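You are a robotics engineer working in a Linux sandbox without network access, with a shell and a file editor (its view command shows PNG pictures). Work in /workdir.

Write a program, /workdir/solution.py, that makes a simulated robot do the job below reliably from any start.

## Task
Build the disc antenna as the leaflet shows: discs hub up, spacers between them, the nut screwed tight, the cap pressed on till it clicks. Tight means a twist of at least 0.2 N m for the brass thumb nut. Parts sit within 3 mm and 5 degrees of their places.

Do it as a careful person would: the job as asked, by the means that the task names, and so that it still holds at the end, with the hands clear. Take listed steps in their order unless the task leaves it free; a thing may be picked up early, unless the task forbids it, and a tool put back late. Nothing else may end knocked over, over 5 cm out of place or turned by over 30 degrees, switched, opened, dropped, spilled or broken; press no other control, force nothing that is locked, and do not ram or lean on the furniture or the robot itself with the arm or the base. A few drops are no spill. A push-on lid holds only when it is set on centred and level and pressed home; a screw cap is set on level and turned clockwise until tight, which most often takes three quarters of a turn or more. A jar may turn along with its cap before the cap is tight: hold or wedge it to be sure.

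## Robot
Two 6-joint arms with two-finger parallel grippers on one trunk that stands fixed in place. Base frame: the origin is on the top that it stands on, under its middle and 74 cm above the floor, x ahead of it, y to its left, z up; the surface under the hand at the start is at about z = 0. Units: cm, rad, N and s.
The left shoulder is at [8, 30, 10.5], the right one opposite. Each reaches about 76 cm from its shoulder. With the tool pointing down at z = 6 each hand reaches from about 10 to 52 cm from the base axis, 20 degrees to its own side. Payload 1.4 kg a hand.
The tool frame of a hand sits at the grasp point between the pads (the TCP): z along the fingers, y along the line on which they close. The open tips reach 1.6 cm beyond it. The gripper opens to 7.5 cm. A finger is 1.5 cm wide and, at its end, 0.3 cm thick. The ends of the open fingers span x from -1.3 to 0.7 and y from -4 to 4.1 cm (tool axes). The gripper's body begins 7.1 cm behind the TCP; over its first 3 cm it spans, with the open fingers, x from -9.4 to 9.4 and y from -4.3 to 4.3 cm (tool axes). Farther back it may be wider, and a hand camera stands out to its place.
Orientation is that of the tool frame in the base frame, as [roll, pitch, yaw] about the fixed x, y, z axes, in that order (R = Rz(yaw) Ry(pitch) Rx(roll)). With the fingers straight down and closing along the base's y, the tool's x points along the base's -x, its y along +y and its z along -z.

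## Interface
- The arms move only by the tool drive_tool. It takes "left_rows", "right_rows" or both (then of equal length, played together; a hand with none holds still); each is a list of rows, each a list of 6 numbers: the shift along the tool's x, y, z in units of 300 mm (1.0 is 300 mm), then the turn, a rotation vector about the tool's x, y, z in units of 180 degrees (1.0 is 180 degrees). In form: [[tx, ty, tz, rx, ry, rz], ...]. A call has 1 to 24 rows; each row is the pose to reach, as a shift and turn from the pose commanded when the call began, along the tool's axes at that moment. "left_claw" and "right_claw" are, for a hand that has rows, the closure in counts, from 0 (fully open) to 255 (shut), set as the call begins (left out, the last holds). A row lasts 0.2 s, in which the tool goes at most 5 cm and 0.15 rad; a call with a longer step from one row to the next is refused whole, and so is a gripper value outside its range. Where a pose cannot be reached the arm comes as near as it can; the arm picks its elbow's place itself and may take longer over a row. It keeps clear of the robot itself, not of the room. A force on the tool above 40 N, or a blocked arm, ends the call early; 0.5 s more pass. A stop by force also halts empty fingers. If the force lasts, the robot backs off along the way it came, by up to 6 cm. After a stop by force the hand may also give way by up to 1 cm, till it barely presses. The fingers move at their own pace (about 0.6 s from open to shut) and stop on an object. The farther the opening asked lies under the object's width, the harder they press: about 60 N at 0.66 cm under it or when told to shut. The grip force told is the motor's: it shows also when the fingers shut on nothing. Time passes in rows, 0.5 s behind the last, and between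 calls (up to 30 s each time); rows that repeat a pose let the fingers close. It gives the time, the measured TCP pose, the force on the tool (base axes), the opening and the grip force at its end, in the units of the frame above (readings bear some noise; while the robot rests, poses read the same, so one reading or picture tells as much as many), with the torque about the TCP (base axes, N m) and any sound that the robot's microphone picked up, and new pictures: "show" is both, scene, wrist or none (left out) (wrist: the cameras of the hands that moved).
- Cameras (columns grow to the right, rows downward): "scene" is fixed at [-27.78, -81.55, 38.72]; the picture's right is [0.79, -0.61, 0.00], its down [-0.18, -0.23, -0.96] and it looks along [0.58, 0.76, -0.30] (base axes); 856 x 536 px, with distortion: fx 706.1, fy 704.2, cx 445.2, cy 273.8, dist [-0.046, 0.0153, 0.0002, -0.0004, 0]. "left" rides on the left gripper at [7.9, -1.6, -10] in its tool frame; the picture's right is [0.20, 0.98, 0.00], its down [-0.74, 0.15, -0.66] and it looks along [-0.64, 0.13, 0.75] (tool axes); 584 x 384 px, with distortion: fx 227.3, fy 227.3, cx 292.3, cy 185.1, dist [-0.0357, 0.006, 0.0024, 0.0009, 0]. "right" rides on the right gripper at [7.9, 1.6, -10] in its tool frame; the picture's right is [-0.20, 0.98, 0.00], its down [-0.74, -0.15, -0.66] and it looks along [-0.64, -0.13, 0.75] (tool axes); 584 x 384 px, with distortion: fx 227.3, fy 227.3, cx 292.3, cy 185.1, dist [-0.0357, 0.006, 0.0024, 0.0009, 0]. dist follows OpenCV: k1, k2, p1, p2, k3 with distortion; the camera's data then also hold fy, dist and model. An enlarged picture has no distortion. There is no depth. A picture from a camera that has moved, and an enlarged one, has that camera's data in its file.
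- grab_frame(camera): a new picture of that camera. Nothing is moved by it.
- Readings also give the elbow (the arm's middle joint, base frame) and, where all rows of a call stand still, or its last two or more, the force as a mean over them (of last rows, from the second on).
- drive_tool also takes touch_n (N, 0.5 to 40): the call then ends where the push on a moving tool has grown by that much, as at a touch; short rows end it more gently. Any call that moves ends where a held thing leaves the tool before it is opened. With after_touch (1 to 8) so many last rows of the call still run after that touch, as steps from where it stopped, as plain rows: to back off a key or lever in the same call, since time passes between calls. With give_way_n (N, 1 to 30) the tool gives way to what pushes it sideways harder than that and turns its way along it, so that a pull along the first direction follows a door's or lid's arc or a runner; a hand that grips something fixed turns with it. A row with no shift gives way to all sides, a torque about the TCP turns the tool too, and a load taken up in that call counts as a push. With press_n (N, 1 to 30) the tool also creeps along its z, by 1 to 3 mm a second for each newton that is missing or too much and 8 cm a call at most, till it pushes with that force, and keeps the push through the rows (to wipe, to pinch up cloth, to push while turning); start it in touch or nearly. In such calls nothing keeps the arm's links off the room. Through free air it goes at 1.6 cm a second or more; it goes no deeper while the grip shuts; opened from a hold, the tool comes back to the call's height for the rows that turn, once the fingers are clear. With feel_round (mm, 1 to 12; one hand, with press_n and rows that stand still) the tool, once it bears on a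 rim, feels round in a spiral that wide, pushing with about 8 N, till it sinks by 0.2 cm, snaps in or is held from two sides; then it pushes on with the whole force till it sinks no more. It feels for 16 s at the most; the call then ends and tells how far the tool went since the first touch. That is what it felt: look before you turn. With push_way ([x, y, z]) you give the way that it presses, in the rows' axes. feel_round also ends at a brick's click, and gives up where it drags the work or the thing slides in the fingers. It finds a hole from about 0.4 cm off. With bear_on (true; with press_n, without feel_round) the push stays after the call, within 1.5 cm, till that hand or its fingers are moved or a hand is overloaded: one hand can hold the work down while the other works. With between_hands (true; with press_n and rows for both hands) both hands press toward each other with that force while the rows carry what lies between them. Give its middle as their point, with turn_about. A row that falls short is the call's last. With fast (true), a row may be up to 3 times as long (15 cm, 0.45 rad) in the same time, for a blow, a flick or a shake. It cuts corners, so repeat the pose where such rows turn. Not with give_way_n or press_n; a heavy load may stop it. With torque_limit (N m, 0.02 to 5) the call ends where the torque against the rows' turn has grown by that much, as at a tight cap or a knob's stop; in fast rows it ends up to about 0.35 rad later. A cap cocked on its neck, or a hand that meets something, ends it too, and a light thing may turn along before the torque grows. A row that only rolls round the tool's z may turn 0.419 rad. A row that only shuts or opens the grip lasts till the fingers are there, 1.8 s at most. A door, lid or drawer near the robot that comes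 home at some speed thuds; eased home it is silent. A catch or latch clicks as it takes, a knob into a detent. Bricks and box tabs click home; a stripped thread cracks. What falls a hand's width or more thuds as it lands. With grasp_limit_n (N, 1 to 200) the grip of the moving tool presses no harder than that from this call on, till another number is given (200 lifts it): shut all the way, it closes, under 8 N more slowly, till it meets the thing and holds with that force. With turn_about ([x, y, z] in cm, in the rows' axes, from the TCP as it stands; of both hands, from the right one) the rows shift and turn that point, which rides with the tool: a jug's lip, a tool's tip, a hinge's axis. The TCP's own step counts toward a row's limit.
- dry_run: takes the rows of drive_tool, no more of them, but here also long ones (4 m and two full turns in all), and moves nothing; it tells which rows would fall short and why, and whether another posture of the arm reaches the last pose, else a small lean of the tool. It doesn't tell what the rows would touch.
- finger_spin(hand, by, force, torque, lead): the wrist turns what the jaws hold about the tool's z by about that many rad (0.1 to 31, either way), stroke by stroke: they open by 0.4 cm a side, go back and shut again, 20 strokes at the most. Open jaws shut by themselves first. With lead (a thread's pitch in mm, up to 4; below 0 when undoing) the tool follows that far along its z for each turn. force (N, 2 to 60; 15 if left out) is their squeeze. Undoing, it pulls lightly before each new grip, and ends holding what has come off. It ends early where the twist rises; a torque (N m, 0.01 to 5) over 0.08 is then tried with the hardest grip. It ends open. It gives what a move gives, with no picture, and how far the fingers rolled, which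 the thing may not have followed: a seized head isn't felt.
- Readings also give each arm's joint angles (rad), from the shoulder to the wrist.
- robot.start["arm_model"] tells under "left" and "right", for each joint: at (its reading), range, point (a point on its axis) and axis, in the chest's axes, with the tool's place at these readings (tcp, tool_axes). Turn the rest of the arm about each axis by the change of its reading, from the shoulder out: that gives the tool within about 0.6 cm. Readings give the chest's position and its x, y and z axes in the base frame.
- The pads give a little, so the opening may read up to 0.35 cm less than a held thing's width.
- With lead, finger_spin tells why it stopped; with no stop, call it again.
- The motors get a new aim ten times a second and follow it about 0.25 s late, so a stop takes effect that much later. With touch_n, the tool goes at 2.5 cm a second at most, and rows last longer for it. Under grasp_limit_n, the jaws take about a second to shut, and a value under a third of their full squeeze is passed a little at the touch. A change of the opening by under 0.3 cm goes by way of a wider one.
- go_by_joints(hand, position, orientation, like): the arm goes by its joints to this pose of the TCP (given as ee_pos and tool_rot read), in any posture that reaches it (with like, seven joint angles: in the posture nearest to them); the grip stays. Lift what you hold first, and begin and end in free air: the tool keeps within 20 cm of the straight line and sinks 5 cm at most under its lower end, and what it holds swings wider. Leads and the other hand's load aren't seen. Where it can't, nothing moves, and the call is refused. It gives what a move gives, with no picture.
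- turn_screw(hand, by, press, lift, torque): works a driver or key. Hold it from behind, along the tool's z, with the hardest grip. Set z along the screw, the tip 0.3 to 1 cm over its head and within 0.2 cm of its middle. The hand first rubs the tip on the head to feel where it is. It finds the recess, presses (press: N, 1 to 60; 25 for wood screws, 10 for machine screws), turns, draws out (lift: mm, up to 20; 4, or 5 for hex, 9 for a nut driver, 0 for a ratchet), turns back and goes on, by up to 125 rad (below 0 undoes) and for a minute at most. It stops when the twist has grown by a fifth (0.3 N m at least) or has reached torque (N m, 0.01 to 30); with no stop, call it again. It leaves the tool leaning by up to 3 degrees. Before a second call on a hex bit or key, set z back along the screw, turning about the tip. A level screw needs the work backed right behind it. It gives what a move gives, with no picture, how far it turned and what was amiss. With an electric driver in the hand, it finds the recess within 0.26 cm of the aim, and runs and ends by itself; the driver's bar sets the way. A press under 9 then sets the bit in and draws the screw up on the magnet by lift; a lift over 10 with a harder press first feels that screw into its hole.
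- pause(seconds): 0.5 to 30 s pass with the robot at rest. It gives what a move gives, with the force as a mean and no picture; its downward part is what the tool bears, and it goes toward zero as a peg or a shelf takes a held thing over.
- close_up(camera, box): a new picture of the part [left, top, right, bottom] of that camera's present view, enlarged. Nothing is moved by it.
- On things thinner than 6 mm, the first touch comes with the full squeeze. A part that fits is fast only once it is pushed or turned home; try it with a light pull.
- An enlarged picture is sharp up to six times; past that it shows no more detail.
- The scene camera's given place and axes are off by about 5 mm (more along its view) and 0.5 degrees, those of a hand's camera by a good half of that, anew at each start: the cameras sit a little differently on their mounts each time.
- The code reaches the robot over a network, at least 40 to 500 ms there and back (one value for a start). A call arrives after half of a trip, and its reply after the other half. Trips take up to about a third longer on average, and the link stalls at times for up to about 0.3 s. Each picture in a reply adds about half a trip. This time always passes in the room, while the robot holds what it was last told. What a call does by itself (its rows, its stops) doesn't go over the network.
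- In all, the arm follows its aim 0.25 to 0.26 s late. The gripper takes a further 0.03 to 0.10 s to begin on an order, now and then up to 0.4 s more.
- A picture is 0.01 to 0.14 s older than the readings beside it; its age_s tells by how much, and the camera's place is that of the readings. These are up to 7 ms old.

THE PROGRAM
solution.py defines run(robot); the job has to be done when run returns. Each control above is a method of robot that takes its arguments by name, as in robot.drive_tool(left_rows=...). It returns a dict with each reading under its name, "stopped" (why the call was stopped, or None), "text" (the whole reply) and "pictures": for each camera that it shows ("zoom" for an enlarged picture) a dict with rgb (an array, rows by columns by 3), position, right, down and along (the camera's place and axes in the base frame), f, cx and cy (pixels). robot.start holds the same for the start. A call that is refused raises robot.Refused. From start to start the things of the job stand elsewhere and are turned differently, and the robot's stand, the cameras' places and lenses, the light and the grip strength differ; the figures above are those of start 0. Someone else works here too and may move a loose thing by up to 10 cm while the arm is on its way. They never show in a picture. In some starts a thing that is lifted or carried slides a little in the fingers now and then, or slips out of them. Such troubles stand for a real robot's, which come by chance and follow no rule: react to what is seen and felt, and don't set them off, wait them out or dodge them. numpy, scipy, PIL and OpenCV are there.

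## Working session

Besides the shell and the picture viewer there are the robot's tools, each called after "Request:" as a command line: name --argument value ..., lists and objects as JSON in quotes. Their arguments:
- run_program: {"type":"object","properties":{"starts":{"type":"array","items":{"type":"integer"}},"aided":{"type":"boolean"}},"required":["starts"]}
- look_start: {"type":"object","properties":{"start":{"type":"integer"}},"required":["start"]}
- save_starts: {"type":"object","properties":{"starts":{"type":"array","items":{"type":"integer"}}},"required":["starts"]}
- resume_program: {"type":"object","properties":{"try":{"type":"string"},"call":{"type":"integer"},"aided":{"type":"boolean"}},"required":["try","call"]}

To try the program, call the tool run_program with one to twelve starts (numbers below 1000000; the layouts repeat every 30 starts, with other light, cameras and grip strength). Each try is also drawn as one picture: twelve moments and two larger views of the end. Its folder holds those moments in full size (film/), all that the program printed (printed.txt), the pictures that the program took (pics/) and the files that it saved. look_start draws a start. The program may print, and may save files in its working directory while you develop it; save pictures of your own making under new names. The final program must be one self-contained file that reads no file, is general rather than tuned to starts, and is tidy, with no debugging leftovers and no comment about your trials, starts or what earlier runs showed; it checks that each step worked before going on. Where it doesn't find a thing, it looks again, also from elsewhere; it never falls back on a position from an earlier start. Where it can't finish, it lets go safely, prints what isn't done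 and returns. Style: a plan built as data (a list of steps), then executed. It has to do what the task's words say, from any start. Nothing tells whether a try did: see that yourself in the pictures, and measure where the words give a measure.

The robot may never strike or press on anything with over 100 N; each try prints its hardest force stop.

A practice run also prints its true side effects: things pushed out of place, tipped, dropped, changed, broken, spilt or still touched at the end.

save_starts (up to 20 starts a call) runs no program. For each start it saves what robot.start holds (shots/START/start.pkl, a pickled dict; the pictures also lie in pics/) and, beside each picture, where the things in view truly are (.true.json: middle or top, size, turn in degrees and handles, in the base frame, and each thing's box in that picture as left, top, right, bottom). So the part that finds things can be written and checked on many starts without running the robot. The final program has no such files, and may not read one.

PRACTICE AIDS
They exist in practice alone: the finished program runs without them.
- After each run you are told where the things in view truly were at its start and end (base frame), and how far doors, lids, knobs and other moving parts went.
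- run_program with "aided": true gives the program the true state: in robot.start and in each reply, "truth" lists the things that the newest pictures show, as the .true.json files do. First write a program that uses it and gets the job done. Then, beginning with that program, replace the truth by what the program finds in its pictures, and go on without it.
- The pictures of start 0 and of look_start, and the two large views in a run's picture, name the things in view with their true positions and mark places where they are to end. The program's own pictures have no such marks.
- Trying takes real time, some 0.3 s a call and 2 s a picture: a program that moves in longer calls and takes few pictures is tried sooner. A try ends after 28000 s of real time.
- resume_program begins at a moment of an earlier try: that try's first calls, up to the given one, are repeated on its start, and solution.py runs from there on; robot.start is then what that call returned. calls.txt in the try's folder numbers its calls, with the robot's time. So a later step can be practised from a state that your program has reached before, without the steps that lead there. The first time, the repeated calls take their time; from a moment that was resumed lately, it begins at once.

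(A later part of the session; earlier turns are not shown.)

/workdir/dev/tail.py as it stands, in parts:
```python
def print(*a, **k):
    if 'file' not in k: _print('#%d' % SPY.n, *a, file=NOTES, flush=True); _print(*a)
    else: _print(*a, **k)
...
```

View /workdir/runs/057_start225/film.png

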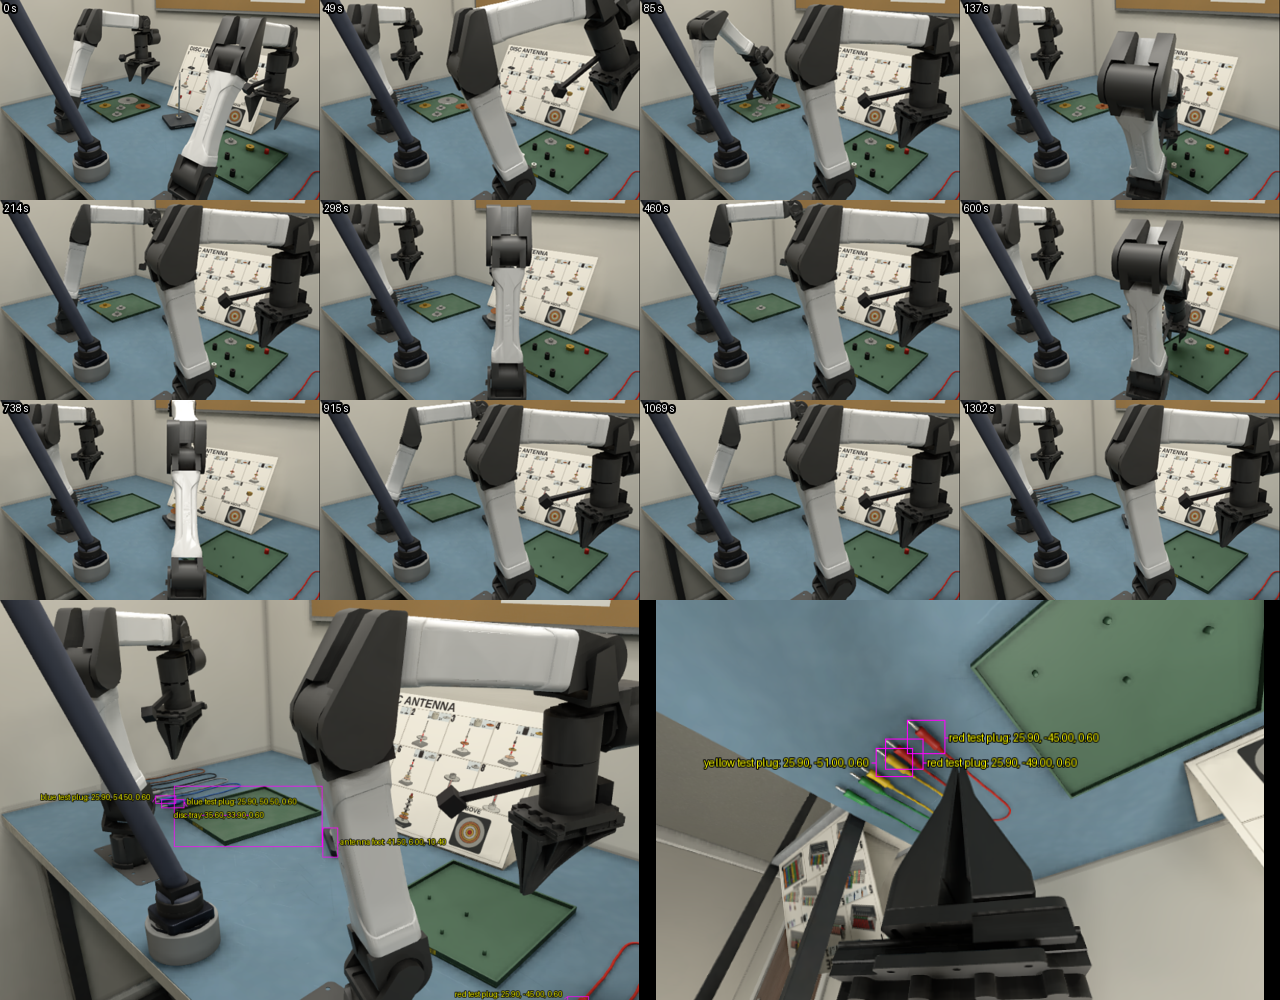

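```bash
cd /workdir && cat dev/mont.py; ls runs/057_start220/pics | tail -12; tail -22 runs/057_start220/calls.txt; python - <<'E'
import glob
for d in sorted(glob.glob('runs/057_*')):
    print(d, len(glob.glob(d+'/pics/*.png')), [p.split('/')[-1] for p in sorted(glob.glob(d+'/pics/*.png'))[-4:]])
E
```

```text
import sys,cv2,numpy as np
out=sys.argv[1];cols=int(sys.argv[2]);w=int(sys.argv[3]);fs=sys.argv[4:]
ims=[]
for f in fs:
    im=cv2.imread(f);s=w/im.shape[1];im=cv2.resize(im,(w,int(im.shape[0]*s)),interpolation=cv2.INTER_AREA if s<1 else cv2.INTER_CUBIC)
    cv2.putText(im,f.split('/')[-1][:-4],(3,14),0,.45,(0,255,255),1);ims.append(im)
h=max(i.shape[0] for i in ims);rows=-(-len(ims)//cols)
M=np.zeros((h*rows,w*cols,3),np.uint8)
for i,im in enumerate(ims):M[(i//cols)*h:(i//cols)*h+im.shape[0],(i%cols)*w:(i%cols+1)*w]=im
cv2.imwrite(out,M)
918_zoom.json
918_zoom.png
921_zoom.json
921_zoom.png
925_zoom.json
925_zoom.png
926_zoom.json
926_zoom.png
931_zoom.json
931_zoom.png
938_zoom.json
938_zoom.png
858 1098.2 s close_up
859 1099.8 s drive_tool
860 1100.8 s drive_tool
861 1100.9 s close_up
862 1101.9 s drive_tool
863 1102.8 s drive_tool
864 1103.8 s drive_tool
865 1103.9 s close_up
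866 1104.0 s close_up
867 1105.0 s drive_tool
868 1106.0 s drive_tool
869 1107.0 s drive_tool
870 1107.9 s drive_tool
871 1108.0 s close_up
872 1109.0 s drive_tool
873 1110.0 s drive_tool
874 1110.9 s drive_tool
875 1111.9 s drive_tool
876 1113.4 s drive_tool
877 1115.0 s drive_tool
878 1115.0 s close_up
879 1119.7 s drive_tool
runs/057_start211 231 ['919_zoom.png', '920_zoom.png', '925_zoom.png', '934_zoom.png']
runs/057_start212 233 ['907_zoom.png', '908_zoom.png', '913_zoom.png', '920_zoom.png']
runs/057_start215 229 ['891_zoom.png', '892_zoom.png', '897_zoom.png', '904_zoom.png']
runs/057_start217 232 ['920_zoom.png', '921_zoom.png', '926_zoom.png', '936_zoom.png']
runs/057_start220 233 ['925_zoom.png', '926_zoom.png', '931_zoom.png', '938_zoom.png']
runs/057_start223 228 ['892_zoom.png', '893_zoom.png', '898_zoom.png', '905_zoom.png']
runs/057_start225 235 ['914_zoom.png', '915_zoom.png', '920_zoom.png', '930_zoom.png']
runs/057_start227 227 ['885_zoom.png', '886_zoom.png', '891_zoom.png', '899_zoom.png']
runs/057_start230 228 ['894_zoom.png', '895_zoom.png', '900_zoom.png', '907_zoom.png']
runs/057_start232 228 ['895_zoom.png', '896_zoom.png', '901_zoom.png', '908_zoom.png']
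runs/057_start235 231 ['917_zoom.png', '918_zoom.png', '923_zoom.png', '931_zoom.png']
runs/057_start238 229 ['886_zoom.png', '887_zoom.png', '892_zoom.png', '899_zoom.png']
```

```bash
cd /workdir && python dev/mont.py /tmp/end057.png 4 330 $(for d in runs/057_*; do ls $d/pics/*.png | sort | tail -1; done)
```

```text
(no output)
```

View /tmp/end057.png

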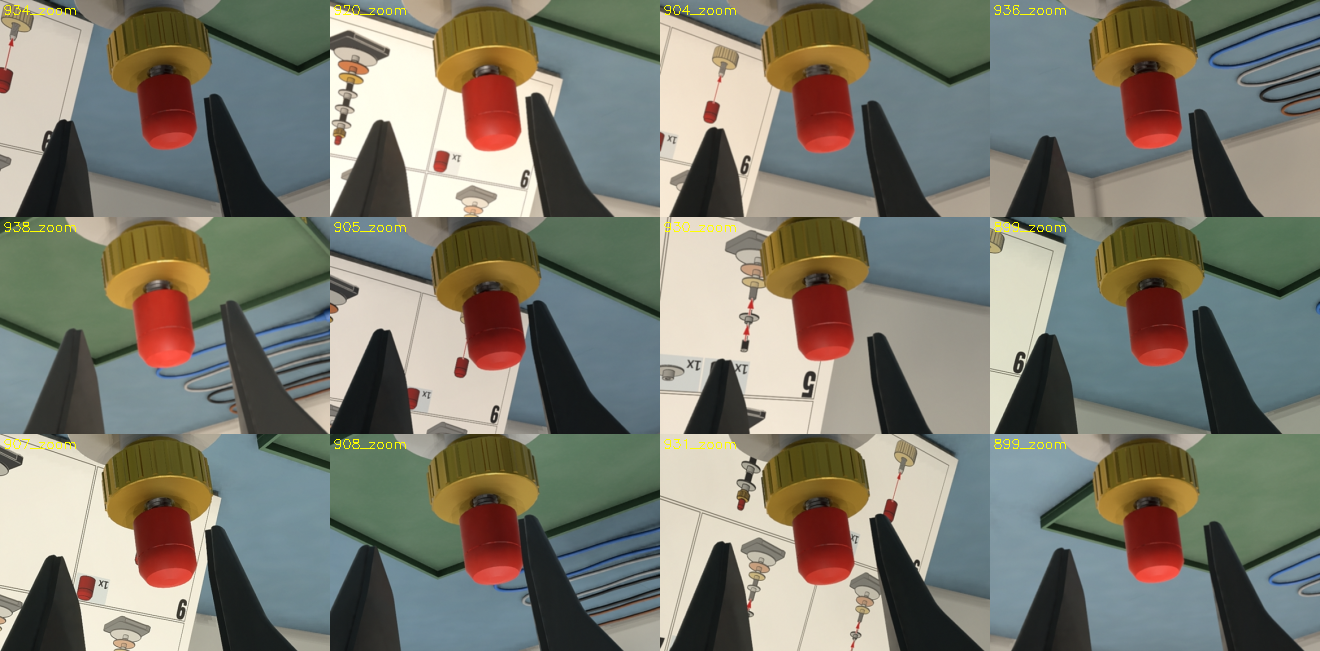

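```bash
cd /workdir && sed -n 1,75p runs/057_start217/calls.txt | tr '\n' ';' | cut -c1-2200; echo; ls runs/057_start217/pics/*.png | head -40 | xargs -n1 basename | tr '\n' ' '; ls runs/057_start217/film runs/057_start212/film | tr '\n' ' '; echo; ls runs/057_start225/pics/*.png | tail -32 | xargs -n1 basename | tr '\n' ' '; echo; ls runs/057_start212/pics/*.png | sed -n 50,90p | xargs -n1 basename | tr '\n' ' '
```

```text
1 0.1 s close_up;2 0.4 s close_up;3 2.7 s drive_tool;4 2.9 s grab_frame;5 3.3 s close_up;6 3.5 s close_up;7 3.8 s close_up;8 6.1 s drive_tool;9 6.3 s close_up;10 6.5 s close_up;11 8.9 s drive_tool;12 9.0 s grab_frame;13 9.6 s close_up;14 9.8 s close_up;15 10.2 s close_up;16 12.4 s drive_tool;17 16.5 s drive_tool;18 16.6 s grab_frame;19 20.9 s drive_tool;20 23.3 s drive_tool;21 26.6 s drive_tool;22 26.7 s close_up;23 29.4 s drive_tool;24 29.5 s close_up;25 31.8 s drive_tool;26 32.0 s close_up;27 35.0 s drive_tool;28 38.5 s drive_tool;29 39.7 s drive_tool;30 43.8 s drive_tool;31 43.9 s grab_frame;32 48.2 s drive_tool;33 50.4 s drive_tool;34 53.3 s drive_tool;35 53.5 s close_up;36 54.6 s close_up;37 56.7 s drive_tool;38 56.8 s close_up;39 59.0 s drive_tool;40 59.1 s close_up;41 61.3 s drive_tool;42 61.4 s close_up;43 63.5 s drive_tool;44 66.8 s drive_tool;45 69.1 s drive_tool;46 74.0 s drive_tool;47 74.1 s close_up;48 75.3 s close_up;49 77.6 s drive_tool;50 77.8 s close_up;51 80.0 s drive_tool;52 80.1 s close_up;53 82.2 s drive_tool;54 82.4 s close_up;55 84.7 s drive_tool;56 89.4 s drive_tool;57 91.7 s drive_tool;58 91.8 s grab_frame;59 92.3 s close_up;60 95.2 s drive_tool;61 95.3 s close_up;62 97.0 s drive_tool;63 98.0 s drive_tool;64 98.1 s close_up;65 99.3 s drive_tool;66 100.3 s drive_tool;67 101.4 s drive_tool;68 103.0 s drive_tool;69 104.6 s drive_tool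;70 105.9 s drive_tool;71 106.0 s close_up;72 110.2 s drive_tool;73 110.3 s close_up;74 110.6 s close_up;75 112.7 s drive_tool;

000_left.png 000_right.png 000_scene.png 001_zoom.png 002_zoom.png 004_left.png 005_zoom.png 006_zoom.png 007_zoom.png 010_zoom.png 011_zoom.png 013_right.png 014_zoom.png 015_zoom.png 016_zoom.png 020_left.png 026_zoom.png 028_zoom.png 031_zoom.png 038_right.png 043_zoom.png 044_zoom.png 047_zoom.png 049_zoom.png 051_zoom.png 058_zoom.png 060_zoom.png 062_zoom.png 065_zoom.png 067_zoom.png 072_left.png 073_zoom.png 076_zoom.png 079_zoom.png 088_zoom.png 090_zoom.png 091_zoom.png 094_zoom.png 102_zoom.png 103_zoom.png runs/057_start212/film: 00_0s.png 01_41s.png 02_90s.png 03_131s.png 04_183s.png 05_290s.png 06_399s.png 07_608s.png 08_713s.png 09_835s.png 10_1032s.png 11_1164s.png  runs/057_start217/film: 00_0s.png 01_50s.png 02_89s.png 03_139s.png 04_195s.png 05_303s.png 06_422s.png 07_608s.png 08_712s.png 09_880s.png 10_1029s.png 11_1219s.png 
741_zoom.png 750_zoom.png 759_zoom.png 769_zoom.png 778_zoom.png 787_zoom.png 797_zoom.png 806_zoom.png 815_zoom.png 825_zoom.png 834_zoom.png 843_zoom.png 852_zoom.png 862_zoom.png 871_zoom.png 881_right.png 883_right.png 884_zoom.png 886_zoom.png 889_zoom.png 897_zoom.png 899_zoom.png 900_zoom.png 901_zoom.png 904_zoom.png 906_zoom.png 907_zoom.png 910_zoom.png 914_zoom.png 915_zoom.png 920_zoom.png 930_zoom.png 
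137_zoom.png 143_zoom.png 152_zoom.png 155_left.png 156_zoom.png 159_zoom.png 165_left.png 166_zoom.png 168_zoom.png 171_zoom.png 179_zoom.png 182_zoom.png 183_zoom.png 185_zoom.png 192_zoom.png 193_zoom.png 199_zoom.png 208_zoom.png 211_right.png 212_zoom.png 215_zoom.png 218_zoom.png 225_zoom.png 229_zoom.png 230_zoom.png 232_zoom.png 236_zoom.png 240_zoom.png 241_zoom.png 242_zoom.png 248_zoom.png 256_zoom.png 260_left.png 262_left.png 264_left.png 265_zoom.png 267_zoom.png 271_zoom.png 278_zoom.png 280_zoom.png 281_zoom.png 
```

```bash
cd /workdir && cat dev/hook.py; cat dev/flips.py; cat dev/drops2.py; for s in 201 203 206 209; do echo == $s; ls runs/050_start$s | tr '\n' ' '; echo; grep -n "=====\|turn over\|leant\|THROW\|throw\|RESULT" runs/050_start$s/notes.txt | cut -c1-170 | head -40; done
```

```text
# ======== development only ========
import pickle, time, os
np.set_printoptions(precision=2, suppress=True, linewidth=220)
LOG = []; NOTES = open('notes.txt', 'w'); SPY = None
def note(*a):
    print('#%d' % SPY.n, *[('%.2f' % x if isinstance(x, (float, np.floating)) else x) for x in a], file=NOTES, flush=True)
_print = print
def print(*a, **k):
    if 'file' not in k: _print('#%d' % SPY.n, *a, file=NOTES, flush=True); _print('#%d' % SPY.n, *[str(x)[:150] for x in a])
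    else: _print(*a, **k)
class Spy:
    def __init__(s, robot): s.robot = robot; s.start = robot.start; s.Refused = robot.Refused; s.n = 0
    def __getattr__(s, name):
        f = getattr(s.robot, name)
        def call(**kw):
            r = f(**kw); s.n += 1
            for p in (r.get('pictures') or {}).values(): p['call'] = s.n
            LOG.append(dict(n=s.n, name=name, kw=kw, r={k: v for k, v in r.items() if k != 'pictures'}))
            extra = [l for l in r['text'].split('\n') if name in ('drive_tool', 'pause') and not l.startswith(('t:', 'left_', 'right_', 'chest', 'left joints', 'right joints', 'stops so far', 'hardest press'))]
            extra = [l.split(';')[0][:150].replace('hand out of reach, approached as far as the arm can', 'OOR') for l in extra]
            if extra: note('!!', extra)
            return r
        return call
def save(): pickle.dump(LOG, open('log.pkl', 'wb'))
def overlay(name, v, items):
    im = v.picture['rgb'][..., ::-1].copy()
    for solid, fit in items:
        P = solid.edges(fit.base, fit.axis, v.eye, 8 / v.scale(fit.base))[0]
        px = v.project(P); ok = v.clear(px)
        for (x, y), o in zip(px, ok):
            if abs(x) < 1e4 and abs(y) < 1e4: cv2.circle(im, (int(x * 16), int(y * 16)), 12, (255, 0, 255) if o else (0, 255, 255), -1, cv2.LINE_AA, 4)
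    pic = dict(v.picture); pic['rgb'] = cv2.imencode('.png', pic['rgb'])[1]
    pickle.dump(dict(picture=pic, eye=v.eye, axes=v.axes, blocked=np.packbits(v.blocked > 0), tool=v.tool, fits=[(f.base, f.axis, f.score) for _, f in items]), open('o%04d_%s.pkl' % (v.picture.get('call', 0), name), 'wb'))
    cv2.imwrite('o%04d_%s.jpg' % (v.picture.get('call', 0), name), im)
def freeze(v):
    if isinstance(v, Fit): return ('Fit', v.__dict__)
    if isinstance(v, Kind): return ('Kind', KINDS.index(v))
    if isinstance(v, Arm): return ('Arm', v.side)
    if isinstance(v, (list, tuple, set)): return (type(v).__name__, [freeze(x) for x in v])
    return ('', v)
def thaw(t, J):
    k, v = t
    return Fit(**v) if k == 'Fit' else KINDS[v] if k == 'Kind' else J.arms[v] if k == 'Arm' else [thaw(x, J) for x in v] if k == 'list' else tuple(thaw(x, J) for x in v) if k == 'tuple' else {thaw(x, J) for x in v} if k == 'set' else v
def checkpoint(J, index):
    for a in J.arms.values(): a.lens = {k: (v if k != 'rgb' else np.zeros_like(v)) for k, v in a.lens.items()}
    st = dict(n=SPY.n, index=index, start={k: v for k, v in SPY.start.items() if k != 'pictures'}, job={k: freeze(v) for k, v in J.__dict__.items() if k != 'arms'},
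              arms={s: {k: freeze(v) for k, v in a.__dict__.items() if k not in ('robot', 'chain')} for s, a in J.arms.items()})
    import gzip; pickle.dump(st, gzip.open('cp%04d.gz' % SPY.n, 'wb'))
def restore(robot, path):
    import gzip; st = pickle.load(gzip.open(path, 'rb')); robot.start = dict(st['start'], pictures={s: st['arms'][s]['lens'][1] for s in st['arms']}); robot.n = st['n']
    J = Job(robot); J.__dict__.update({k: thaw(v, J) for k, v in st['job'].items()})
    for s, a in J.arms.items(): a.__dict__.update({k: thaw(v, J) for k, v in st['arms'][s].items()})
    return J, st['index']
_run, _carry_out, _regroup = run, carry_out, Job.regroup
def carry_out(job, step, troubles):
    job.index = [p[0] for p in PLAN].index(step[0])
    note('=====', step[0], 'real %.0f' % (time.time() - T0), 'cpu %.0f' % time.process_time()); checkpoint(job, job.index)
    return _carry_out(job, step, troubles)
def regroup(self): checkpoint(self, self.index); _regroup(self)
Job.regroup = regroup
RESUME = None
def run(robot):
    global SPY, T0, Job
    SPY = Spy(robot); T0 = time.time()
    try:
        if 'main' in globals(): return main(SPY)
        if RESUME:
            J, index = restore(SPY, RESUME); keep = J.brought_by
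            if J.attempt or keep or any(a.load for a in J.arms.values()):
                J.attempt += 1
            for step in PLAN[index:]:
                if not carry_out(J, step, (Trouble, robot.Refused)): print('FAILED', step[0]); return
            print('built')
        else: _run(SPY)
    finally: save()
_sightings = Map.sightings
def sightings(self, *a):
    if getattr(SPY, 'keep', False): overlay('survey', self.view, [])
    return _sightings(self, *a)
Map.sightings = sightings
_find_part = Bench.find_part
def find_part(self, arm, kind):
    SPY.keep = kind in self.upset and self.attempt < 2
    return _find_part(self, arm, kind)
Bench.find_part = find_part
import random
def print(*a, **k):
    if 'file' not in k: _print('#%d' % SPY.n, *a, file=NOTES, flush=True)
    else: _print(*a, **k)
def throw(job, arm):
    for _ in range(200):
        p = np.array([random.uniform(24, 44), arm.sign * random.uniform(3, 40), 14.0])
        pose = pose_of(p, leaning(arm.bearing(p), 98 * DEG) @ spin(UP * random.choice([-1, 1]) * 113 * DEG))
        if job.room(arm, pose, 2, job.antenna(arm) + [(0, 0, 200, 1.5)]) > 1.5: break
    job.go(arm, job.risen(arm, arm.pose), pose)
    note('DROP', arm.load.name, 0, p)
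    job.release(arm)
    arm.move(shifted(pose, UP * 6)); job.park(arm)
def main(robot):
    job, troubles = Job(robot), (Trouble, robot.Refused, ValueError, cv2.error)
    for step in PLAN[:4]: carry_out(job, step, troubles)
    for index, times in ((14, 2), (10, 3), (8, 2), (6, 1), (4, 1)):
        text, _, side, kind = PLAN[index]
        for i in range(times + 1):
            act = (lambda j, a, k: throw(j, j.fetch(a, k))) if i < times else (lambda j, a, k: (j.put_back(h := j.fetch(a, k)), j.park(h)))
            ok = carry_out(job, (text, act, side, kind), troubles); job.upset.add(kind)
            if not ok:
                note('FAILED', text); _print('FAILED', SPY.n, text)
                try: job.regroup(); job.let_go()
                except troubles as t: note('letgo', t)
                break
import random
random.seed()
_line_up = Job.line_up
def line_up(self, arm):
    if getattr(self, 'dropped', None) != self.index:
        self.dropped = self.index
        self.meet_rod(arm)
        goal = self.aside(arm, shifted(self.on_rod(arm, Fit(arm.rod, UP)), UP * 1.6), 6.7)
        path = arm.route(self.risen(arm, arm.pose), goal)
        k = random.randint(3, len(path) - 2)
        arm.drive(path[:k], True)
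        note('DROP', arm.load.name, k, len(path), arm.pose[:3, 3], 'rod', arm.rod)
        arm.drive(path[k:k + 5], True, opening=arm.load.width + 0.6)
        arm.load = arm.held = None
        raise Trouble('dropped')
    return _line_up(self, arm)
Job.line_up = line_up
def print(*a, **k):
    if 'file' not in k: _print('#%d' % SPY.n, *a, file=NOTES, flush=True)
    else: _print(*a, **k)
def main(robot):
    job, troubles = Job(robot), (Trouble, robot.Refused, ValueError, cv2.error)
    for step in PLAN:
        if step[1] is Job.tighten: continue
        if step[3] in (NUT, CAP): step = (step[0], lambda j, a, k: (j.line_up(h := j.fetch(a, k)), j.withdraw(h), j.put_back(h), j.park(h)), step[2], step[3])
        if not carry_out(job, step, troubles):
            note('FAILED', step[0]); _print('FAILED', SPY.n, step[0])
            try: job.regroup(); job.let_go()
            except troubles as t: note('letgo', t)
== 201
calls.txt cp0000.gz cp0008.gz cp0016.gz cp0031.gz cp0043.gz cp0063.gz cp0109.gz cp0118.gz cp0170.gz cp0190.gz cp0213.gz cp0241.gz cp0319.gz cp0335.gz cp0344.gz cp0365.gz cp0375.gz cp0430.gz cp0447.gz cp0456.gz cp0479.gz cp0497.gz cp0506.gz film film.png log.pkl notes.txt o0004_survey.jpg o0004_survey.pkl o0005_inspect.jpg o0005_inspect.pkl o0006_inspect.jpg o0006_inspect.pkl o0007_inspect.jpg o0007_inspect.pkl o0012_survey.jpg o0012_survey.pkl o0013_inspect.jpg o0013_inspect.pkl o0014_inspect.jpg o0014_inspect.pkl o0015_inspect.jpg o0015_inspect.pkl o0022_rod.jpg o0022_rod.pkl o0023_rod.jpg o0023_rod.pkl o0025_rod.jpg o0025_rod.pkl o0027_rod.jpg o0027_rod.pkl o0029_rod.jpg o0029_rod.pkl o0034_rod.jpg o0034_rod.pkl o0035_rod.jpg o0035_rod.pkl o0037_rod.jpg o0037_rod.pkl o0039_rod.jpg o0039_rod.pkl o0041_rod.jpg o0041_rod.pkl o0046_inspect.jpg o0046_inspect.pkl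 o0048_inspect.jpg o0048_inspect.pkl o0051_inspect.jpg o0051_inspect.pkl o0058_held.jpg o0058_held.pkl o0065_survey.jpg o0065_survey.pkl o0067_survey.jpg o0067_survey.pkl o0069_survey.jpg o0069_survey.pkl o0071_survey.jpg o0071_survey.pkl o0072_inspect.jpg o0072_inspect.pkl o0074_survey.jpg o0074_survey.pkl o0075_inspect.jpg o0075_inspect.pkl o0077_survey.jpg o0077_survey.pkl o0078_inspect.jpg o0078_inspect.pkl o0080_survey.jpg o0080_survey.pkl o0081_inspect.jpg o0081_inspect.pkl o0082_inspect.jpg o0082_inspect.pkl o0084_survey.jpg o0084_survey.pkl o0085_inspect.jpg o0085_inspect.pkl o0087_survey.jpg o0087_survey.pkl o0088_inspect.jpg o0088_inspect.pkl o0090_survey.jpg o0090_survey.pkl o0091_inspect.jpg o0091_inspect.pkl o0094_survey.jpg o0094_survey.pkl o0095_inspect.jpg o0095_inspect.pkl o0097_inspect.jpg o0097_inspect.pkl o0100_inspect.jpg o0100_inspect.pkl o0107_held.jpg o0107_held.pkl o0112_held.jpg o0112_held.pkl o0120_survey.jpg o0120_survey.pkl o0122_survey.jpg o0122_survey.pkl o0124_survey.jpg o0124_survey.pkl o0126_survey.jpg o0126_survey.pkl o0127_inspect.jpg o0127_inspect.pkl o0129_survey.jpg o0129_survey.pkl o0130_inspect.jpg o0130_inspect.pkl o0132_survey.jpg o0132_survey.pkl o0133_inspect.jpg o0133_inspect.pkl o0135_survey.jpg o0135_survey.pkl o0136_inspect.jpg o0136_inspect.pkl o0137_inspect.jpg o0137_inspect.pkl o0139_survey.jpg o0139_survey.pkl o0140_inspect.jpg o0140_inspect.pkl o0142_survey.jpg o0142_survey.pkl o0143_inspect.jpg o0143_inspect.pkl o0145_survey.jpg o0145_survey.pkl o0146_inspect.jpg o0146_inspect.pkl o0149_survey.jpg o0149_survey.pkl o0150_inspect.jpg o0150_inspect.pkl o0152_inspect.jpg o0152_inspect.pkl o0155_inspect.jpg o0155_inspect.pkl o0162_held.jpg o0162_held.pkl o0172_survey.jpg o0172_survey.pkl o0173_inspect.jpg o0173_inspect.pkl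 o0175_inspect.jpg o0175_inspect.pkl o0178_inspect.jpg o0178_inspect.pkl o0185_held.jpg o0185_held.pkl o0192_survey.jpg o0192_survey.pkl o0194_survey.jpg o0194_survey.pkl o0195_inspect.jpg o0195_inspect.pkl o0197_inspect.jpg o0197_inspect.pkl o0200_inspect.jpg o0200_inspect.pkl o0207_held.jpg o0207_held.pkl o0215_survey.jpg o0215_survey.pkl o0217_survey.jpg o0217_survey.pkl o0219_survey.jpg o0219_survey.pkl o0221_survey.jpg o0221_survey.pkl o0222_inspect.jpg o0222_inspect.pkl o0225_inspect.jpg o0225_inspect.pkl o0228_inspect.jpg o0228_inspect.pkl o0235_held.jpg o0235_held.pkl o0243_survey.jpg o0243_survey.pkl o0245_survey.jpg o0245_survey.pkl o0247_survey.jpg o0247_survey.pkl o0249_survey.jpg o0249_survey.pkl o0251_survey.jpg o0251_survey.pkl o0253_survey.jpg o0253_survey.pkl o0255_survey.jpg o0255_survey.pkl o0256_inspect.jpg o0256_inspect.pkl o0258_survey.jpg o0258_survey.pkl o0260_survey.jpg o0260_survey.pkl o0261_inspect.jpg o0261_inspect.pkl o0263_survey.jpg o0263_survey.pkl o0266_survey.jpg o0266_survey.pkl o0268_survey.jpg o0268_survey.pkl o0270_survey.jpg o0270_survey.pkl o0272_survey.jpg o0272_survey.pkl o0273_inspect.jpg o0273_inspect.pkl o0275_inspect.jpg o0275_inspect.pkl o0278_inspect.jpg o0278_inspect.pkl o0298_survey.jpg o0298_survey.pkl o0299_inspect.jpg o0299_inspect.pkl o0301_inspect.jpg o0301_inspect.pkl o0304_inspect.jpg o0304_inspect.pkl o0311_held.jpg o0311_held.pkl o0322_inspect.jpg o0322_inspect.pkl o0324_inspect.jpg o0324_inspect.pkl o0327_inspect.jpg o0327_inspect.pkl o0334_held.jpg o0334_held.pkl o0338_held.jpg o0338_held.pkl o0346_survey.jpg o0346_survey.pkl o0348_survey.jpg o0348_survey.pkl o0350_survey.jpg o0350_survey.pkl o0352_survey.jpg o0352_survey.pkl o0353_inspect.jpg o0353_inspect.pkl o0355_inspect.jpg o0355_inspect.pkl o0358_inspect.jpg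 o0358_inspect.pkl o0365_held.jpg o0365_held.pkl o0369_held.jpg o0369_held.pkl o0377_survey.jpg o0377_survey.pkl o0378_inspect.jpg o0378_inspect.pkl o0380_inspect.jpg o0380_inspect.pkl o0383_inspect.jpg o0383_inspect.pkl o0402_survey.jpg o0402_survey.pkl o0404_survey.jpg o0404_survey.pkl o0406_survey.jpg o0406_survey.pkl o0408_survey.jpg o0408_survey.pkl o0409_inspect.jpg o0409_inspect.pkl o0410_inspect.jpg o0410_inspect.pkl o0412_inspect.jpg o0412_inspect.pkl o0415_inspect.jpg o0415_inspect.pkl o0422_held.jpg o0422_held.pkl o0433_inspect.jpg o0433_inspect.pkl o0435_inspect.jpg o0435_inspect.pkl o0438_inspect.jpg o0438_inspect.pkl o0445_held.jpg o0445_held.pkl o0450_held.jpg o0450_held.pkl o0458_survey.jpg o0458_survey.pkl o0459_inspect.jpg o0459_inspect.pkl o0461_inspect.jpg o0461_inspect.pkl o0464_inspect.jpg o0464_inspect.pkl o0471_held.jpg o0471_held.pkl o0484_inspect.jpg o0484_inspect.pkl o0486_inspect.jpg o0486_inspect.pkl o0489_inspect.jpg o0489_inspect.pkl o0496_held.jpg o0496_held.pkl o0500_held.jpg o0500_held.pkl o0508_survey.jpg o0508_survey.pkl o0510_survey.jpg o0510_survey.pkl o0511_inspect.jpg o0511_inspect.pkl o0513_inspect.jpg o0513_inspect.pkl o0516_inspect.jpg o0516_inspect.pkl o0523_held.jpg o0523_held.pkl pics printed.txt solution.py 
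1:#0 ===== learn the left hand's errors real 0 cpu 0
8:#8 ===== learn the right hand's errors real 6 cpu 1
15:#16 ===== find the rod with the left hand real 13 cpu 3
26:#31 ===== find the rod with the right hand real 31 cpu 6
36:#43 ===== put on the third small silver disc real 45 cpu 9
50:#63 ===== put on the third small silver disc real 72 cpu 13
89:#118 ===== put on the third small silver disc real 149 cpu 29
125:#170 ===== put on the first small silver disc real 210 cpu 40
138:#190 ===== put on the first small silver disc real 235 cpu 45
150:#213 ===== put on the first small silver disc real 263 cpu 50
163:#241 ===== put on the first small silver disc real 303 cpu 56
173:#273 turn over [(np.float64(3.8006995029710664), 30, -1.5707963267948966), (np.float64(0.6614610501646265), 50, 1.5707963267948966)]
187:#319 ===== put on the gold disc real 387 cpu 68
205:#344 ===== put on the gold disc real 427 cpu 76
220:#375 ===== put on the gold disc real 473 cpu 86
224:#378 turn over [(np.float64(0.34990649102591903), -60, -1.5707963267948966), (np.float64(0.1), 20, 1.5707963267948966)]
242:#430 ===== put on the copper disc real 530 cpu 94
259:#456 ===== put on the copper disc real 569 cpu 101
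269:#479 ===== put on the large silver disc real 591 cpu 104
286:#506 ===== put on the large silver disc real 630 cpu 113
== 203
calls.txt cp0000.gz cp0008.gz cp0016.gz cp0031.gz cp0043.gz cp0066.gz cp0119.gz cp0142.gz cp0163.gz cp0188.gz cp0209.gz cp0276.gz cp0301.gz cp0322.gz cp0375.gz cp0430.gz cp0498.gz cp0566.gz cp0651.gz cp0739.gz cp0741.gz cp0762.gz cp0791.gz cp0812.gz film film.png log.pkl notes.txt o0004_survey.jpg o0004_survey.pkl o0005_inspect.jpg o0005_inspect.pkl o0006_inspect.jpg o0006_inspect.pkl o0007_inspect.jpg o0007_inspect.pkl o0012_survey.jpg o0012_survey.pkl o0013_inspect.jpg o0013_inspect.pkl o0014_inspect.jpg o0014_inspect.pkl o0015_inspect.jpg o0015_inspect.pkl o0022_rod.jpg o0022_rod.pkl o0023_rod.jpg o0023_rod.pkl o0025_rod.jpg o0025_rod.pkl o0027_rod.jpg o0027_rod.pkl o0029_rod.jpg o0029_rod.pkl o0034_rod.jpg o0034_rod.pkl o0035_rod.jpg o0035_rod.pkl o0037_rod.jpg o0037_rod.pkl o0039_rod.jpg o0039_rod.pkl o0041_rod.jpg o0041_rod.pkl o0048_inspect.jpg o0048_inspect.pkl o0050_inspect.jpg o0050_inspect.pkl o0053_inspect.jpg o0053_inspect.pkl o0060_held.jpg o0060_held.pkl o0068_survey.jpg o0068_survey.pkl o0069_inspect.jpg o0069_inspect.pkl o0071_inspect.jpg o0071_inspect.pkl o0074_inspect.jpg o0074_inspect.pkl o0094_survey.jpg o0094_survey.pkl o0096_survey.jpg o0096_survey.pkl o0098_survey.jpg o0098_survey.pkl o0100_survey.jpg o0100_survey.pkl o0101_inspect.jpg o0101_inspect.pkl o0103_inspect.jpg o0103_inspect.pkl o0106_inspect.jpg o0106_inspect.pkl o0113_held.jpg o0113_held.pkl o0121_survey.jpg o0121_survey.pkl o0122_inspect.jpg o0122_inspect.pkl o0124_inspect.jpg o0124_inspect.pkl o0127_inspect.jpg o0127_inspect.pkl o0134_held.jpg o0134_held.pkl o0144_survey.jpg o0144_survey.pkl o0145_inspect.jpg o0145_inspect.pkl o0147_inspect.jpg o0147_inspect.pkl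 o0150_inspect.jpg o0150_inspect.pkl o0157_held.jpg o0157_held.pkl o0165_survey.jpg o0165_survey.pkl o0167_survey.jpg o0167_survey.pkl o0169_survey.jpg o0169_survey.pkl o0170_inspect.jpg o0170_inspect.pkl o0172_inspect.jpg o0172_inspect.pkl o0175_inspect.jpg o0175_inspect.pkl o0182_held.jpg o0182_held.pkl o0190_survey.jpg o0190_survey.pkl o0191_inspect.jpg o0191_inspect.pkl o0193_inspect.jpg o0193_inspect.pkl o0196_inspect.jpg o0196_inspect.pkl o0203_held.jpg o0203_held.pkl o0211_survey.jpg o0211_survey.pkl o0212_inspect.jpg o0212_inspect.pkl o0214_survey.jpg o0214_survey.pkl o0216_survey.jpg o0216_survey.pkl o0217_inspect.jpg o0217_inspect.pkl o0219_survey.jpg o0219_survey.pkl o0220_inspect.jpg o0220_inspect.pkl o0221_inspect.jpg o0221_inspect.pkl o0223_survey.jpg o0223_survey.pkl o0224_inspect.jpg o0224_inspect.pkl o0226_inspect.jpg o0226_inspect.pkl o0229_inspect.jpg o0229_inspect.pkl o0248_survey.jpg o0248_survey.pkl o0250_survey.jpg o0250_survey.pkl o0252_survey.jpg o0252_survey.pkl o0253_inspect.jpg o0253_inspect.pkl o0255_survey.jpg o0255_survey.pkl o0256_inspect.jpg o0256_inspect.pkl o0258_inspect.jpg o0258_inspect.pkl o0261_inspect.jpg o0261_inspect.pkl o0268_held.jpg o0268_held.pkl o0283_inspect.jpg o0283_inspect.pkl o0285_inspect.jpg o0285_inspect.pkl o0288_inspect.jpg o0288_inspect.pkl o0295_held.jpg o0295_held.pkl o0303_survey.jpg o0303_survey.pkl o0304_inspect.jpg o0304_inspect.pkl o0306_inspect.jpg o0306_inspect.pkl o0309_inspect.jpg o0309_inspect.pkl o0316_held.jpg o0316_held.pkl o0324_survey.jpg o0324_survey.pkl o0326_survey.jpg o0326_survey.pkl o0328_survey.jpg o0328_survey.pkl o0330_survey.jpg o0330_survey.pkl o0331_inspect.jpg o0331_inspect.pkl o0332_inspect.jpg o0332_inspect.pkl o0334_survey.jpg o0334_survey.pkl o0335_inspect.jpg o0335_inspect.pkl o0336_inspect.jpg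 o0336_inspect.pkl o0338_survey.jpg o0338_survey.pkl o0339_inspect.jpg o0339_inspect.pkl o0341_survey.jpg o0341_survey.pkl o0343_survey.jpg o0343_survey.pkl o0344_inspect.jpg o0344_inspect.pkl o0345_inspect.jpg o0345_inspect.pkl o0347_survey.jpg o0347_survey.pkl o0348_inspect.jpg o0348_inspect.pkl o0350_survey.jpg o0350_survey.pkl o0353_survey.jpg o0353_survey.pkl o0355_survey.jpg o0355_survey.pkl o0357_survey.jpg o0357_survey.pkl o0359_survey.jpg o0359_survey.pkl o0360_inspect.jpg o0360_inspect.pkl o0362_survey.jpg o0362_survey.pkl o0363_inspect.jpg o0363_inspect.pkl o0365_survey.jpg o0365_survey.pkl o0367_survey.jpg o0367_survey.pkl o0369_survey.jpg o0369_survey.pkl o0370_inspect.jpg o0370_inspect.pkl o0372_survey.jpg o0372_survey.pkl o0374_survey.jpg o0374_survey.pkl o0379_survey.jpg o0379_survey.pkl o0381_survey.jpg o0381_survey.pkl o0383_survey.jpg o0383_survey.pkl o0385_survey.jpg o0385_survey.pkl o0386_inspect.jpg o0386_inspect.pkl o0387_inspect.jpg o0387_inspect.pkl o0389_survey.jpg o0389_survey.pkl o0390_inspect.jpg o0390_inspect.pkl o0391_inspect.jpg o0391_inspect.pkl o0393_survey.jpg o0393_survey.pkl o0394_inspect.jpg o0394_inspect.pkl o0396_survey.jpg o0396_survey.pkl o0398_survey.jpg o0398_survey.pkl o0399_inspect.jpg o0399_inspect.pkl o0400_inspect.jpg o0400_inspect.pkl o0402_survey.jpg o0402_survey.pkl o0403_inspect.jpg o0403_inspect.pkl o0405_survey.jpg o0405_survey.pkl o0408_survey.jpg o0408_survey.pkl o0410_survey.jpg o0410_survey.pkl o0412_survey.jpg o0412_survey.pkl o0414_survey.jpg o0414_survey.pkl o0415_inspect.jpg o0415_inspect.pkl o0417_survey.jpg o0417_survey.pkl o0418_inspect.jpg o0418_inspect.pkl o0420_survey.jpg o0420_survey.pkl o0422_survey.jpg o0422_survey.pkl o0424_survey.jpg o0424_survey.pkl o0425_inspect.jpg o0425_inspect.pkl o0427_survey.jpg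 o0427_survey.pkl o0429_survey.jpg o0429_survey.pkl o0441_inspect.jpg o0441_inspect.pkl o0442_inspect.jpg o0442_inspect.pkl o0445_inspect.jpg o0445_inspect.pkl o0446_inspect.jpg o0446_inspect.pkl o0447_inspect.jpg o0447_inspect.pkl o0450_inspect.jpg o0450_inspect.pkl o0451_inspect.jpg o0451_inspect.pkl o0452_inspect.jpg o0452_inspect.pkl o0457_inspect.jpg o0457_inspect.pkl o0458_inspect.jpg o0458_inspect.pkl o0461_inspect.jpg o0461_inspect.pkl o0473_inspect.jpg o0473_inspect.pkl o0474_inspect.jpg o0474_inspect.pkl o0475_inspect.jpg o0475_inspect.pkl o0478_inspect.jpg o0478_inspect.pkl o0479_inspect.jpg o0479_inspect.pkl o0482_inspect.jpg o0482_inspect.pkl o0485_inspect.jpg o0485_inspect.pkl o0486_inspect.jpg o0486_inspect.pkl o0489_inspect.jpg o0489_inspect.pkl o0490_inspect.jpg o0490_inspect.pkl o0491_inspect.jpg o0491_inspect.pkl o0494_inspect.jpg o0494_inspect.pkl o0497_inspect.jpg o0497_inspect.pkl o0509_inspect.jpg o0509_inspect.pkl o0510_inspect.jpg o0510_inspect.pkl o0513_inspect.jpg o0513_inspect.pkl o0514_inspect.jpg o0514_inspect.pkl o0515_inspect.jpg o0515_inspect.pkl o0518_inspect.jpg o0518_inspect.pkl o0519_inspect.jpg o0519_inspect.pkl o0520_inspect.jpg o0520_inspect.pkl o0525_inspect.jpg o0525_inspect.pkl o0526_inspect.jpg o0526_inspect.pkl o0529_inspect.jpg o0529_inspect.pkl o0541_inspect.jpg o0541_inspect.pkl o0542_inspect.jpg o0542_inspect.pkl o0543_inspect.jpg o0543_inspect.pkl o0546_inspect.jpg o0546_inspect.pkl o0547_inspect.jpg o0547_inspect.pkl o0550_inspect.jpg o0550_inspect.pkl o0553_inspect.jpg o0553_inspect.pkl o0554_inspect.jpg o0554_inspect.pkl o0557_inspect.jpg o0557_inspect.pkl o0558_inspect.jpg o0558_inspect.pkl o0559_inspect.jpg o0559_inspect.pkl o0562_inspect.jpg o0562_inspect.pkl o0565_inspect.jpg o0565_inspect.pkl o0577_inspect.jpg o0577_inspect.pkl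 o0578_inspect.jpg o0578_inspect.pkl o0579_inspect.jpg o0579_inspect.pkl o0582_inspect.jpg o0582_inspect.pkl o0583_inspect.jpg o0583_inspect.pkl o0584_inspect.jpg o0584_inspect.pkl o0587_inspect.jpg o0587_inspect.pkl o0588_inspect.jpg o0588_inspect.pkl o0589_inspect.jpg o0589_inspect.pkl o0594_inspect.jpg o0594_inspect.pkl o0595_inspect.jpg o0595_inspect.pkl o0596_inspect.jpg o0596_inspect.pkl o0599_inspect.jpg o0599_inspect.pkl o0602_inspect.jpg o0602_inspect.pkl o0612_inspect.jpg o0612_inspect.pkl o0613_inspect.jpg o0613_inspect.pkl o0614_inspect.jpg o0614_inspect.pkl o0615_inspect.jpg o0615_inspect.pkl o0616_inspect.jpg o0616_inspect.pkl o0619_inspect.jpg o0619_inspect.pkl o0620_inspect.jpg o0620_inspect.pkl o0621_inspect.jpg o0621_inspect.pkl o0624_inspect.jpg o0624_inspect.pkl o0625_inspect.jpg o0625_inspect.pkl o0626_inspect.jpg o0626_inspect.pkl o0629_inspect.jpg o0629_inspect.pkl o0630_inspect.jpg o0630_inspect.pkl o0631_inspect.jpg o0631_inspect.pkl o0632_inspect.jpg o0632_inspect.pkl o0633_inspect.jpg o0633_inspect.pkl o0636_inspect.jpg o0636_inspect.pkl o0637_inspect.jpg o0637_inspect.pkl o0638_inspect.jpg o0638_inspect.pkl o0639_inspect.jpg o0639_inspect.pkl o0640_inspect.jpg o0640_inspect.pkl o0643_inspect.jpg o0643_inspect.pkl o0644_inspect.jpg o0644_inspect.pkl o0645_inspect.jpg o0645_inspect.pkl o0648_inspect.jpg o0648_inspect.pkl o0649_inspect.jpg o0649_inspect.pkl o0650_inspect.jpg o0650_inspect.pkl o0662_inspect.jpg o0662_inspect.pkl o0663_inspect.jpg o0663_inspect.pkl o0664_inspect.jpg o0664_inspect.pkl o0665_inspect.jpg o0665_inspect.pkl o0668_inspect.jpg o0668_inspect.pkl o0669_inspect.jpg o0669_inspect.pkl o0670_inspect.jpg o0670_inspect.pkl o0673_inspect.jpg o0673_inspect.pkl o0674_inspect.jpg o0674_inspect.pkl o0675_inspect.jpg o0675_inspect.pkl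 o0680_inspect.jpg o0680_inspect.pkl o0681_inspect.jpg o0681_inspect.pkl o0682_inspect.jpg o0682_inspect.pkl o0683_inspect.jpg o0683_inspect.pkl o0686_inspect.jpg o0686_inspect.pkl o0689_inspect.jpg o0689_inspect.pkl o0690_inspect.jpg o0690_inspect.pkl o0700_inspect.jpg o0700_inspect.pkl o0701_inspect.jpg o0701_inspect.pkl o0702_inspect.jpg o0702_inspect.pkl o0703_inspect.jpg o0703_inspect.pkl o0704_inspect.jpg o0704_inspect.pkl o0707_inspect.jpg o0707_inspect.pkl o0708_inspect.jpg o0708_inspect.pkl o0709_inspect.jpg o0709_inspect.pkl o0712_inspect.jpg o0712_inspect.pkl o0713_inspect.jpg o0713_inspect.pkl o0714_inspect.jpg o0714_inspect.pkl o0717_inspect.jpg o0717_inspect.pkl o0718_inspect.jpg o0718_inspect.pkl o0719_inspect.jpg o0719_inspect.pkl o0720_inspect.jpg o0720_inspect.pkl o0721_inspect.jpg o0721_inspect.pkl o0724_inspect.jpg o0724_inspect.pkl o0725_inspect.jpg o0725_inspect.pkl o0726_inspect.jpg o0726_inspect.pkl o0727_inspect.jpg o0727_inspect.pkl o0728_inspect.jpg o0728_inspect.pkl o0731_inspect.jpg o0731_inspect.pkl o0732_inspect.jpg o0732_inspect.pkl o0733_inspect.jpg o0733_inspect.pkl o0736_inspect.jpg o0736_inspect.pkl o0737_inspect.jpg o0737_inspect.pkl o0738_inspect.jpg o0738_inspect.pkl o0744_inspect.jpg o0744_inspect.pkl o0746_inspect.jpg o0746_inspect.pkl o0749_inspect.jpg o0749_inspect.pkl o0756_held.jpg o0756_held.pkl o0764_survey.jpg o0764_survey.pkl o0766_survey.jpg o0766_survey.pkl o0768_survey.jpg o0768_survey.pkl o0770_survey.jpg o0770_survey.pkl o0771_inspect.jpg o0771_inspect.pkl o0773_inspect.jpg o0773_inspect.pkl o0776_inspect.jpg o0776_inspect.pkl o0783_held.jpg o0783_held.pkl o0794_inspect.jpg o0794_inspect.pkl o0796_inspect.jpg o0796_inspect.pkl o0799_inspect.jpg o0799_inspect.pkl o0806_held.jpg o0806_held.pkl o0814_survey.jpg o0814_survey.pkl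 o0816_survey.jpg o0816_survey.pkl o0818_survey.jpg o0818_survey.pkl o0820_survey.jpg o0820_survey.pkl o0821_inspect.jpg o0821_inspect.pkl o0823_inspect.jpg o0823_inspect.pkl o0826_inspect.jpg o0826_inspect.pkl o0833_held.jpg o0833_held.pkl pics printed.txt solution.py 
< truncated lines 166-216 >
...o0318_held.jpg o0318_held.pkl o0326_survey.jpg o0326_survey.pkl o0328_survey.jpg o0328_survey.pkl o0330_survey.jpg o0330_survey.pkl o0332_survey.jpg o0332_survey.pkl o0333_inspect.jpg o0333_inspect.pkl o0335_survey.jpg o0335_survey.pkl o0336_inspect.jpg o0336_inspect.pkl o0338_survey.jpg o0338_survey.pkl o0339_inspect.jpg o0339_inspect.pkl o0342_inspect.jpg o0342_inspect.pkl o0345_inspect.jpg o0345_inspect.pkl o0364_survey.jpg o0364_survey.pkl o0366_survey.jpg o0366_survey.pkl o0368_survey.jpg o0368_survey.pkl o0369_inspect.jpg o0369_inspect.pkl o0371_inspect.jpg o0371_inspect.pkl o0374_inspect.jpg o0374_inspect.pkl o0381_held.jpg o0381_held.pkl o0389_survey.jpg o0389_survey.pkl o0391_survey.jpg o0391_survey.pkl o0392_inspect.jpg o0392_inspect.pkl o0394_inspect.jpg o0394_inspect.pkl o0397_inspect.jpg o0397_inspect.pkl o0404_held.jpg o0404_held.pkl o0421_inspect.jpg o0421_inspect.pkl o0423_inspect.jpg o0423_inspect.pkl o0426_inspect.jpg o0426_inspect.pkl o0433_held.jpg o0433_held.pkl o0439_held.jpg o0439_held.pkl o0447_survey.jpg o0447_survey.pkl o0448_inspect.jpg o0448_inspect.pkl o0450_inspect.jpg o0450_inspect.pkl o0453_inspect.jpg o0453_inspect.pkl o0460_held.jpg o0460_held.pkl o0473_inspect.jpg o0473_inspect.pkl o0475_inspect.jpg o0475_inspect.pkl o0478_inspect.jpg o0478_inspect.pkl o0485_held.jpg o0485_held.pkl o0491_held.jpg o0491_held.pkl o0509_inspect.jpg o0509_inspect.pkl o0511_inspect.jpg o0511_inspect.pkl o0514_inspect.jpg o0514_inspect.pkl o0521_held.jpg o0521_held.pkl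 o0529_survey.jpg o0529_survey.pkl o0531_survey.jpg o0531_survey.pkl o0533_survey.jpg o0533_survey.pkl o0535_survey.jpg o0535_survey.pkl o0536_inspect.jpg o0536_inspect.pkl o0538_inspect.jpg o0538_inspect.pkl o0541_inspect.jpg o0541_inspect.pkl o0548_held.jpg o0548_held.pkl pics printed.txt solution.py 
1:#0 ===== learn the left hand's errors real 0 cpu 0
8:#8 ===== learn the right hand's errors real 7 cpu 2
14:#16 ===== find the rod with the left hand real 15 cpu 3
30:#42 ===== find the rod with the right hand real 49 cpu 7
40:#54 ===== put on the third small silver disc real 64 cpu 10
67:#107 !! ['the right wrist leant on something, up to 9 N']
68:#108 !! ['the right wrist leant on something, up to 11 N']
72:#112 ===== put on the third small silver disc real 152 cpu 21
85:#134 !! ['the right forearm leant on something, up to 5 N']
87:#135 !! ['the right forearm leant on something, up to 6 N', 'heard: thud']
88:#136 !! ['the right forearm leant on something, up to 6 N']
89:#138 ===== put on the third small silver disc real 192 cpu 27
93:#141 turn over [(np.float64(9.797792542978721), -10, -1.5707963267948966), (np.float64(0.34019936644253723), 50, 1.5707963267948966)]
105:#161 turn over [(np.float64(3.3766976073206174), -10, -1.5707963267948966), (np.float64(0.11994153263478424), 20, 1.5707963267948966)]
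110:#176 !! ['the right forearm leant on something, up to 8 N']
111:#177 !! ['the right forearm leant on something, up to 15 N']
112:#178 !! ['the right forearm leant on something, up to 11 N']
113:#179 !! ['the right forearm leant on something, up to 6 N']
114:#180 !! ['the right forearm leant on something, up to 6 N']
115:#181 !! ['the right forearm leant on something, up to 8 N']
125:#212 ===== put on the first small silver disc real 272 cpu 34
137:#233 ===== put on the first small silver disc real 301 cpu 39
149:#254 ===== put on the first small silver disc real 332 cpu 45
163:#280 ===== put on the first small silver disc real 375 cpu 54
173:#303 ===== put on the gold disc real 398 cpu 56
188:#324 ===== put on the gold disc real 428 cpu 62
198:#339 turn over [(np.float64(0.0), 0, -1.5707963267948966), (np.float64(0.0), 0, 1.5707963267948966)]
213:#387 ===== put on the gold disc real 511 cpu 75
223:#412 ===== put on the copper disc real 537 cpu 78
235:#435 !! ['the left forearm leant on something, up to 100 N', 'hardest press of base, trunk or arm so far: 100 N', "stopped in row 10 (left hand): the arm was blocked 
237:#436 !! ['the left forearm leant on something, up to 4 N', 'hardest press of base, trunk or arm so far: 100 N']
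248:#445 ===== put on the copper disc real 588 cpu 87
276:#468 ===== put on the large silver disc real 614 cpu 91
347:#527 ===== put on the large silver disc real 704 cpu 106
```

```bash
cd /workdir && A=runs/057_start217/pics; B=runs/057_start212/pics; C=runs/057_start225/pics; python dev/mont.py /tmp/r.png 4 330 $A/020_left.png $A/026_zoom.png $A/031_zoom.png $A/038_right.png $B/155_left.png $B/156_zoom.png $B/159_zoom.png $B/165_left.png $C/886_zoom.png $C/889_zoom.png $C/897_zoom.png $C/899_zoom.png; tail -48 runs/057_start225/calls.txt | awk '{printf "%s:%s ", $1, substr($4,1,5)}'
```

```text
821:grab_ 822:close 823:drive 824:close 825:drive 826:drive 827:close 828:drive 829:drive 830:drive 831:drive 832:drive 833:drive 834:close 835:drive 836:close 837:close 838:close 839:drive 840:drive 841:close 842:drive 843:close 844:close 845:drive 846:drive 847:close 848:drive 849:drive 850:drive 851:close 852:close 853:drive 854:drive 855:drive 856:drive 857:close 858:drive 859:drive 860:drive 861:drive 862:drive 863:drive 864:drive 865:drive 866:drive 867:close 868:drive 
```

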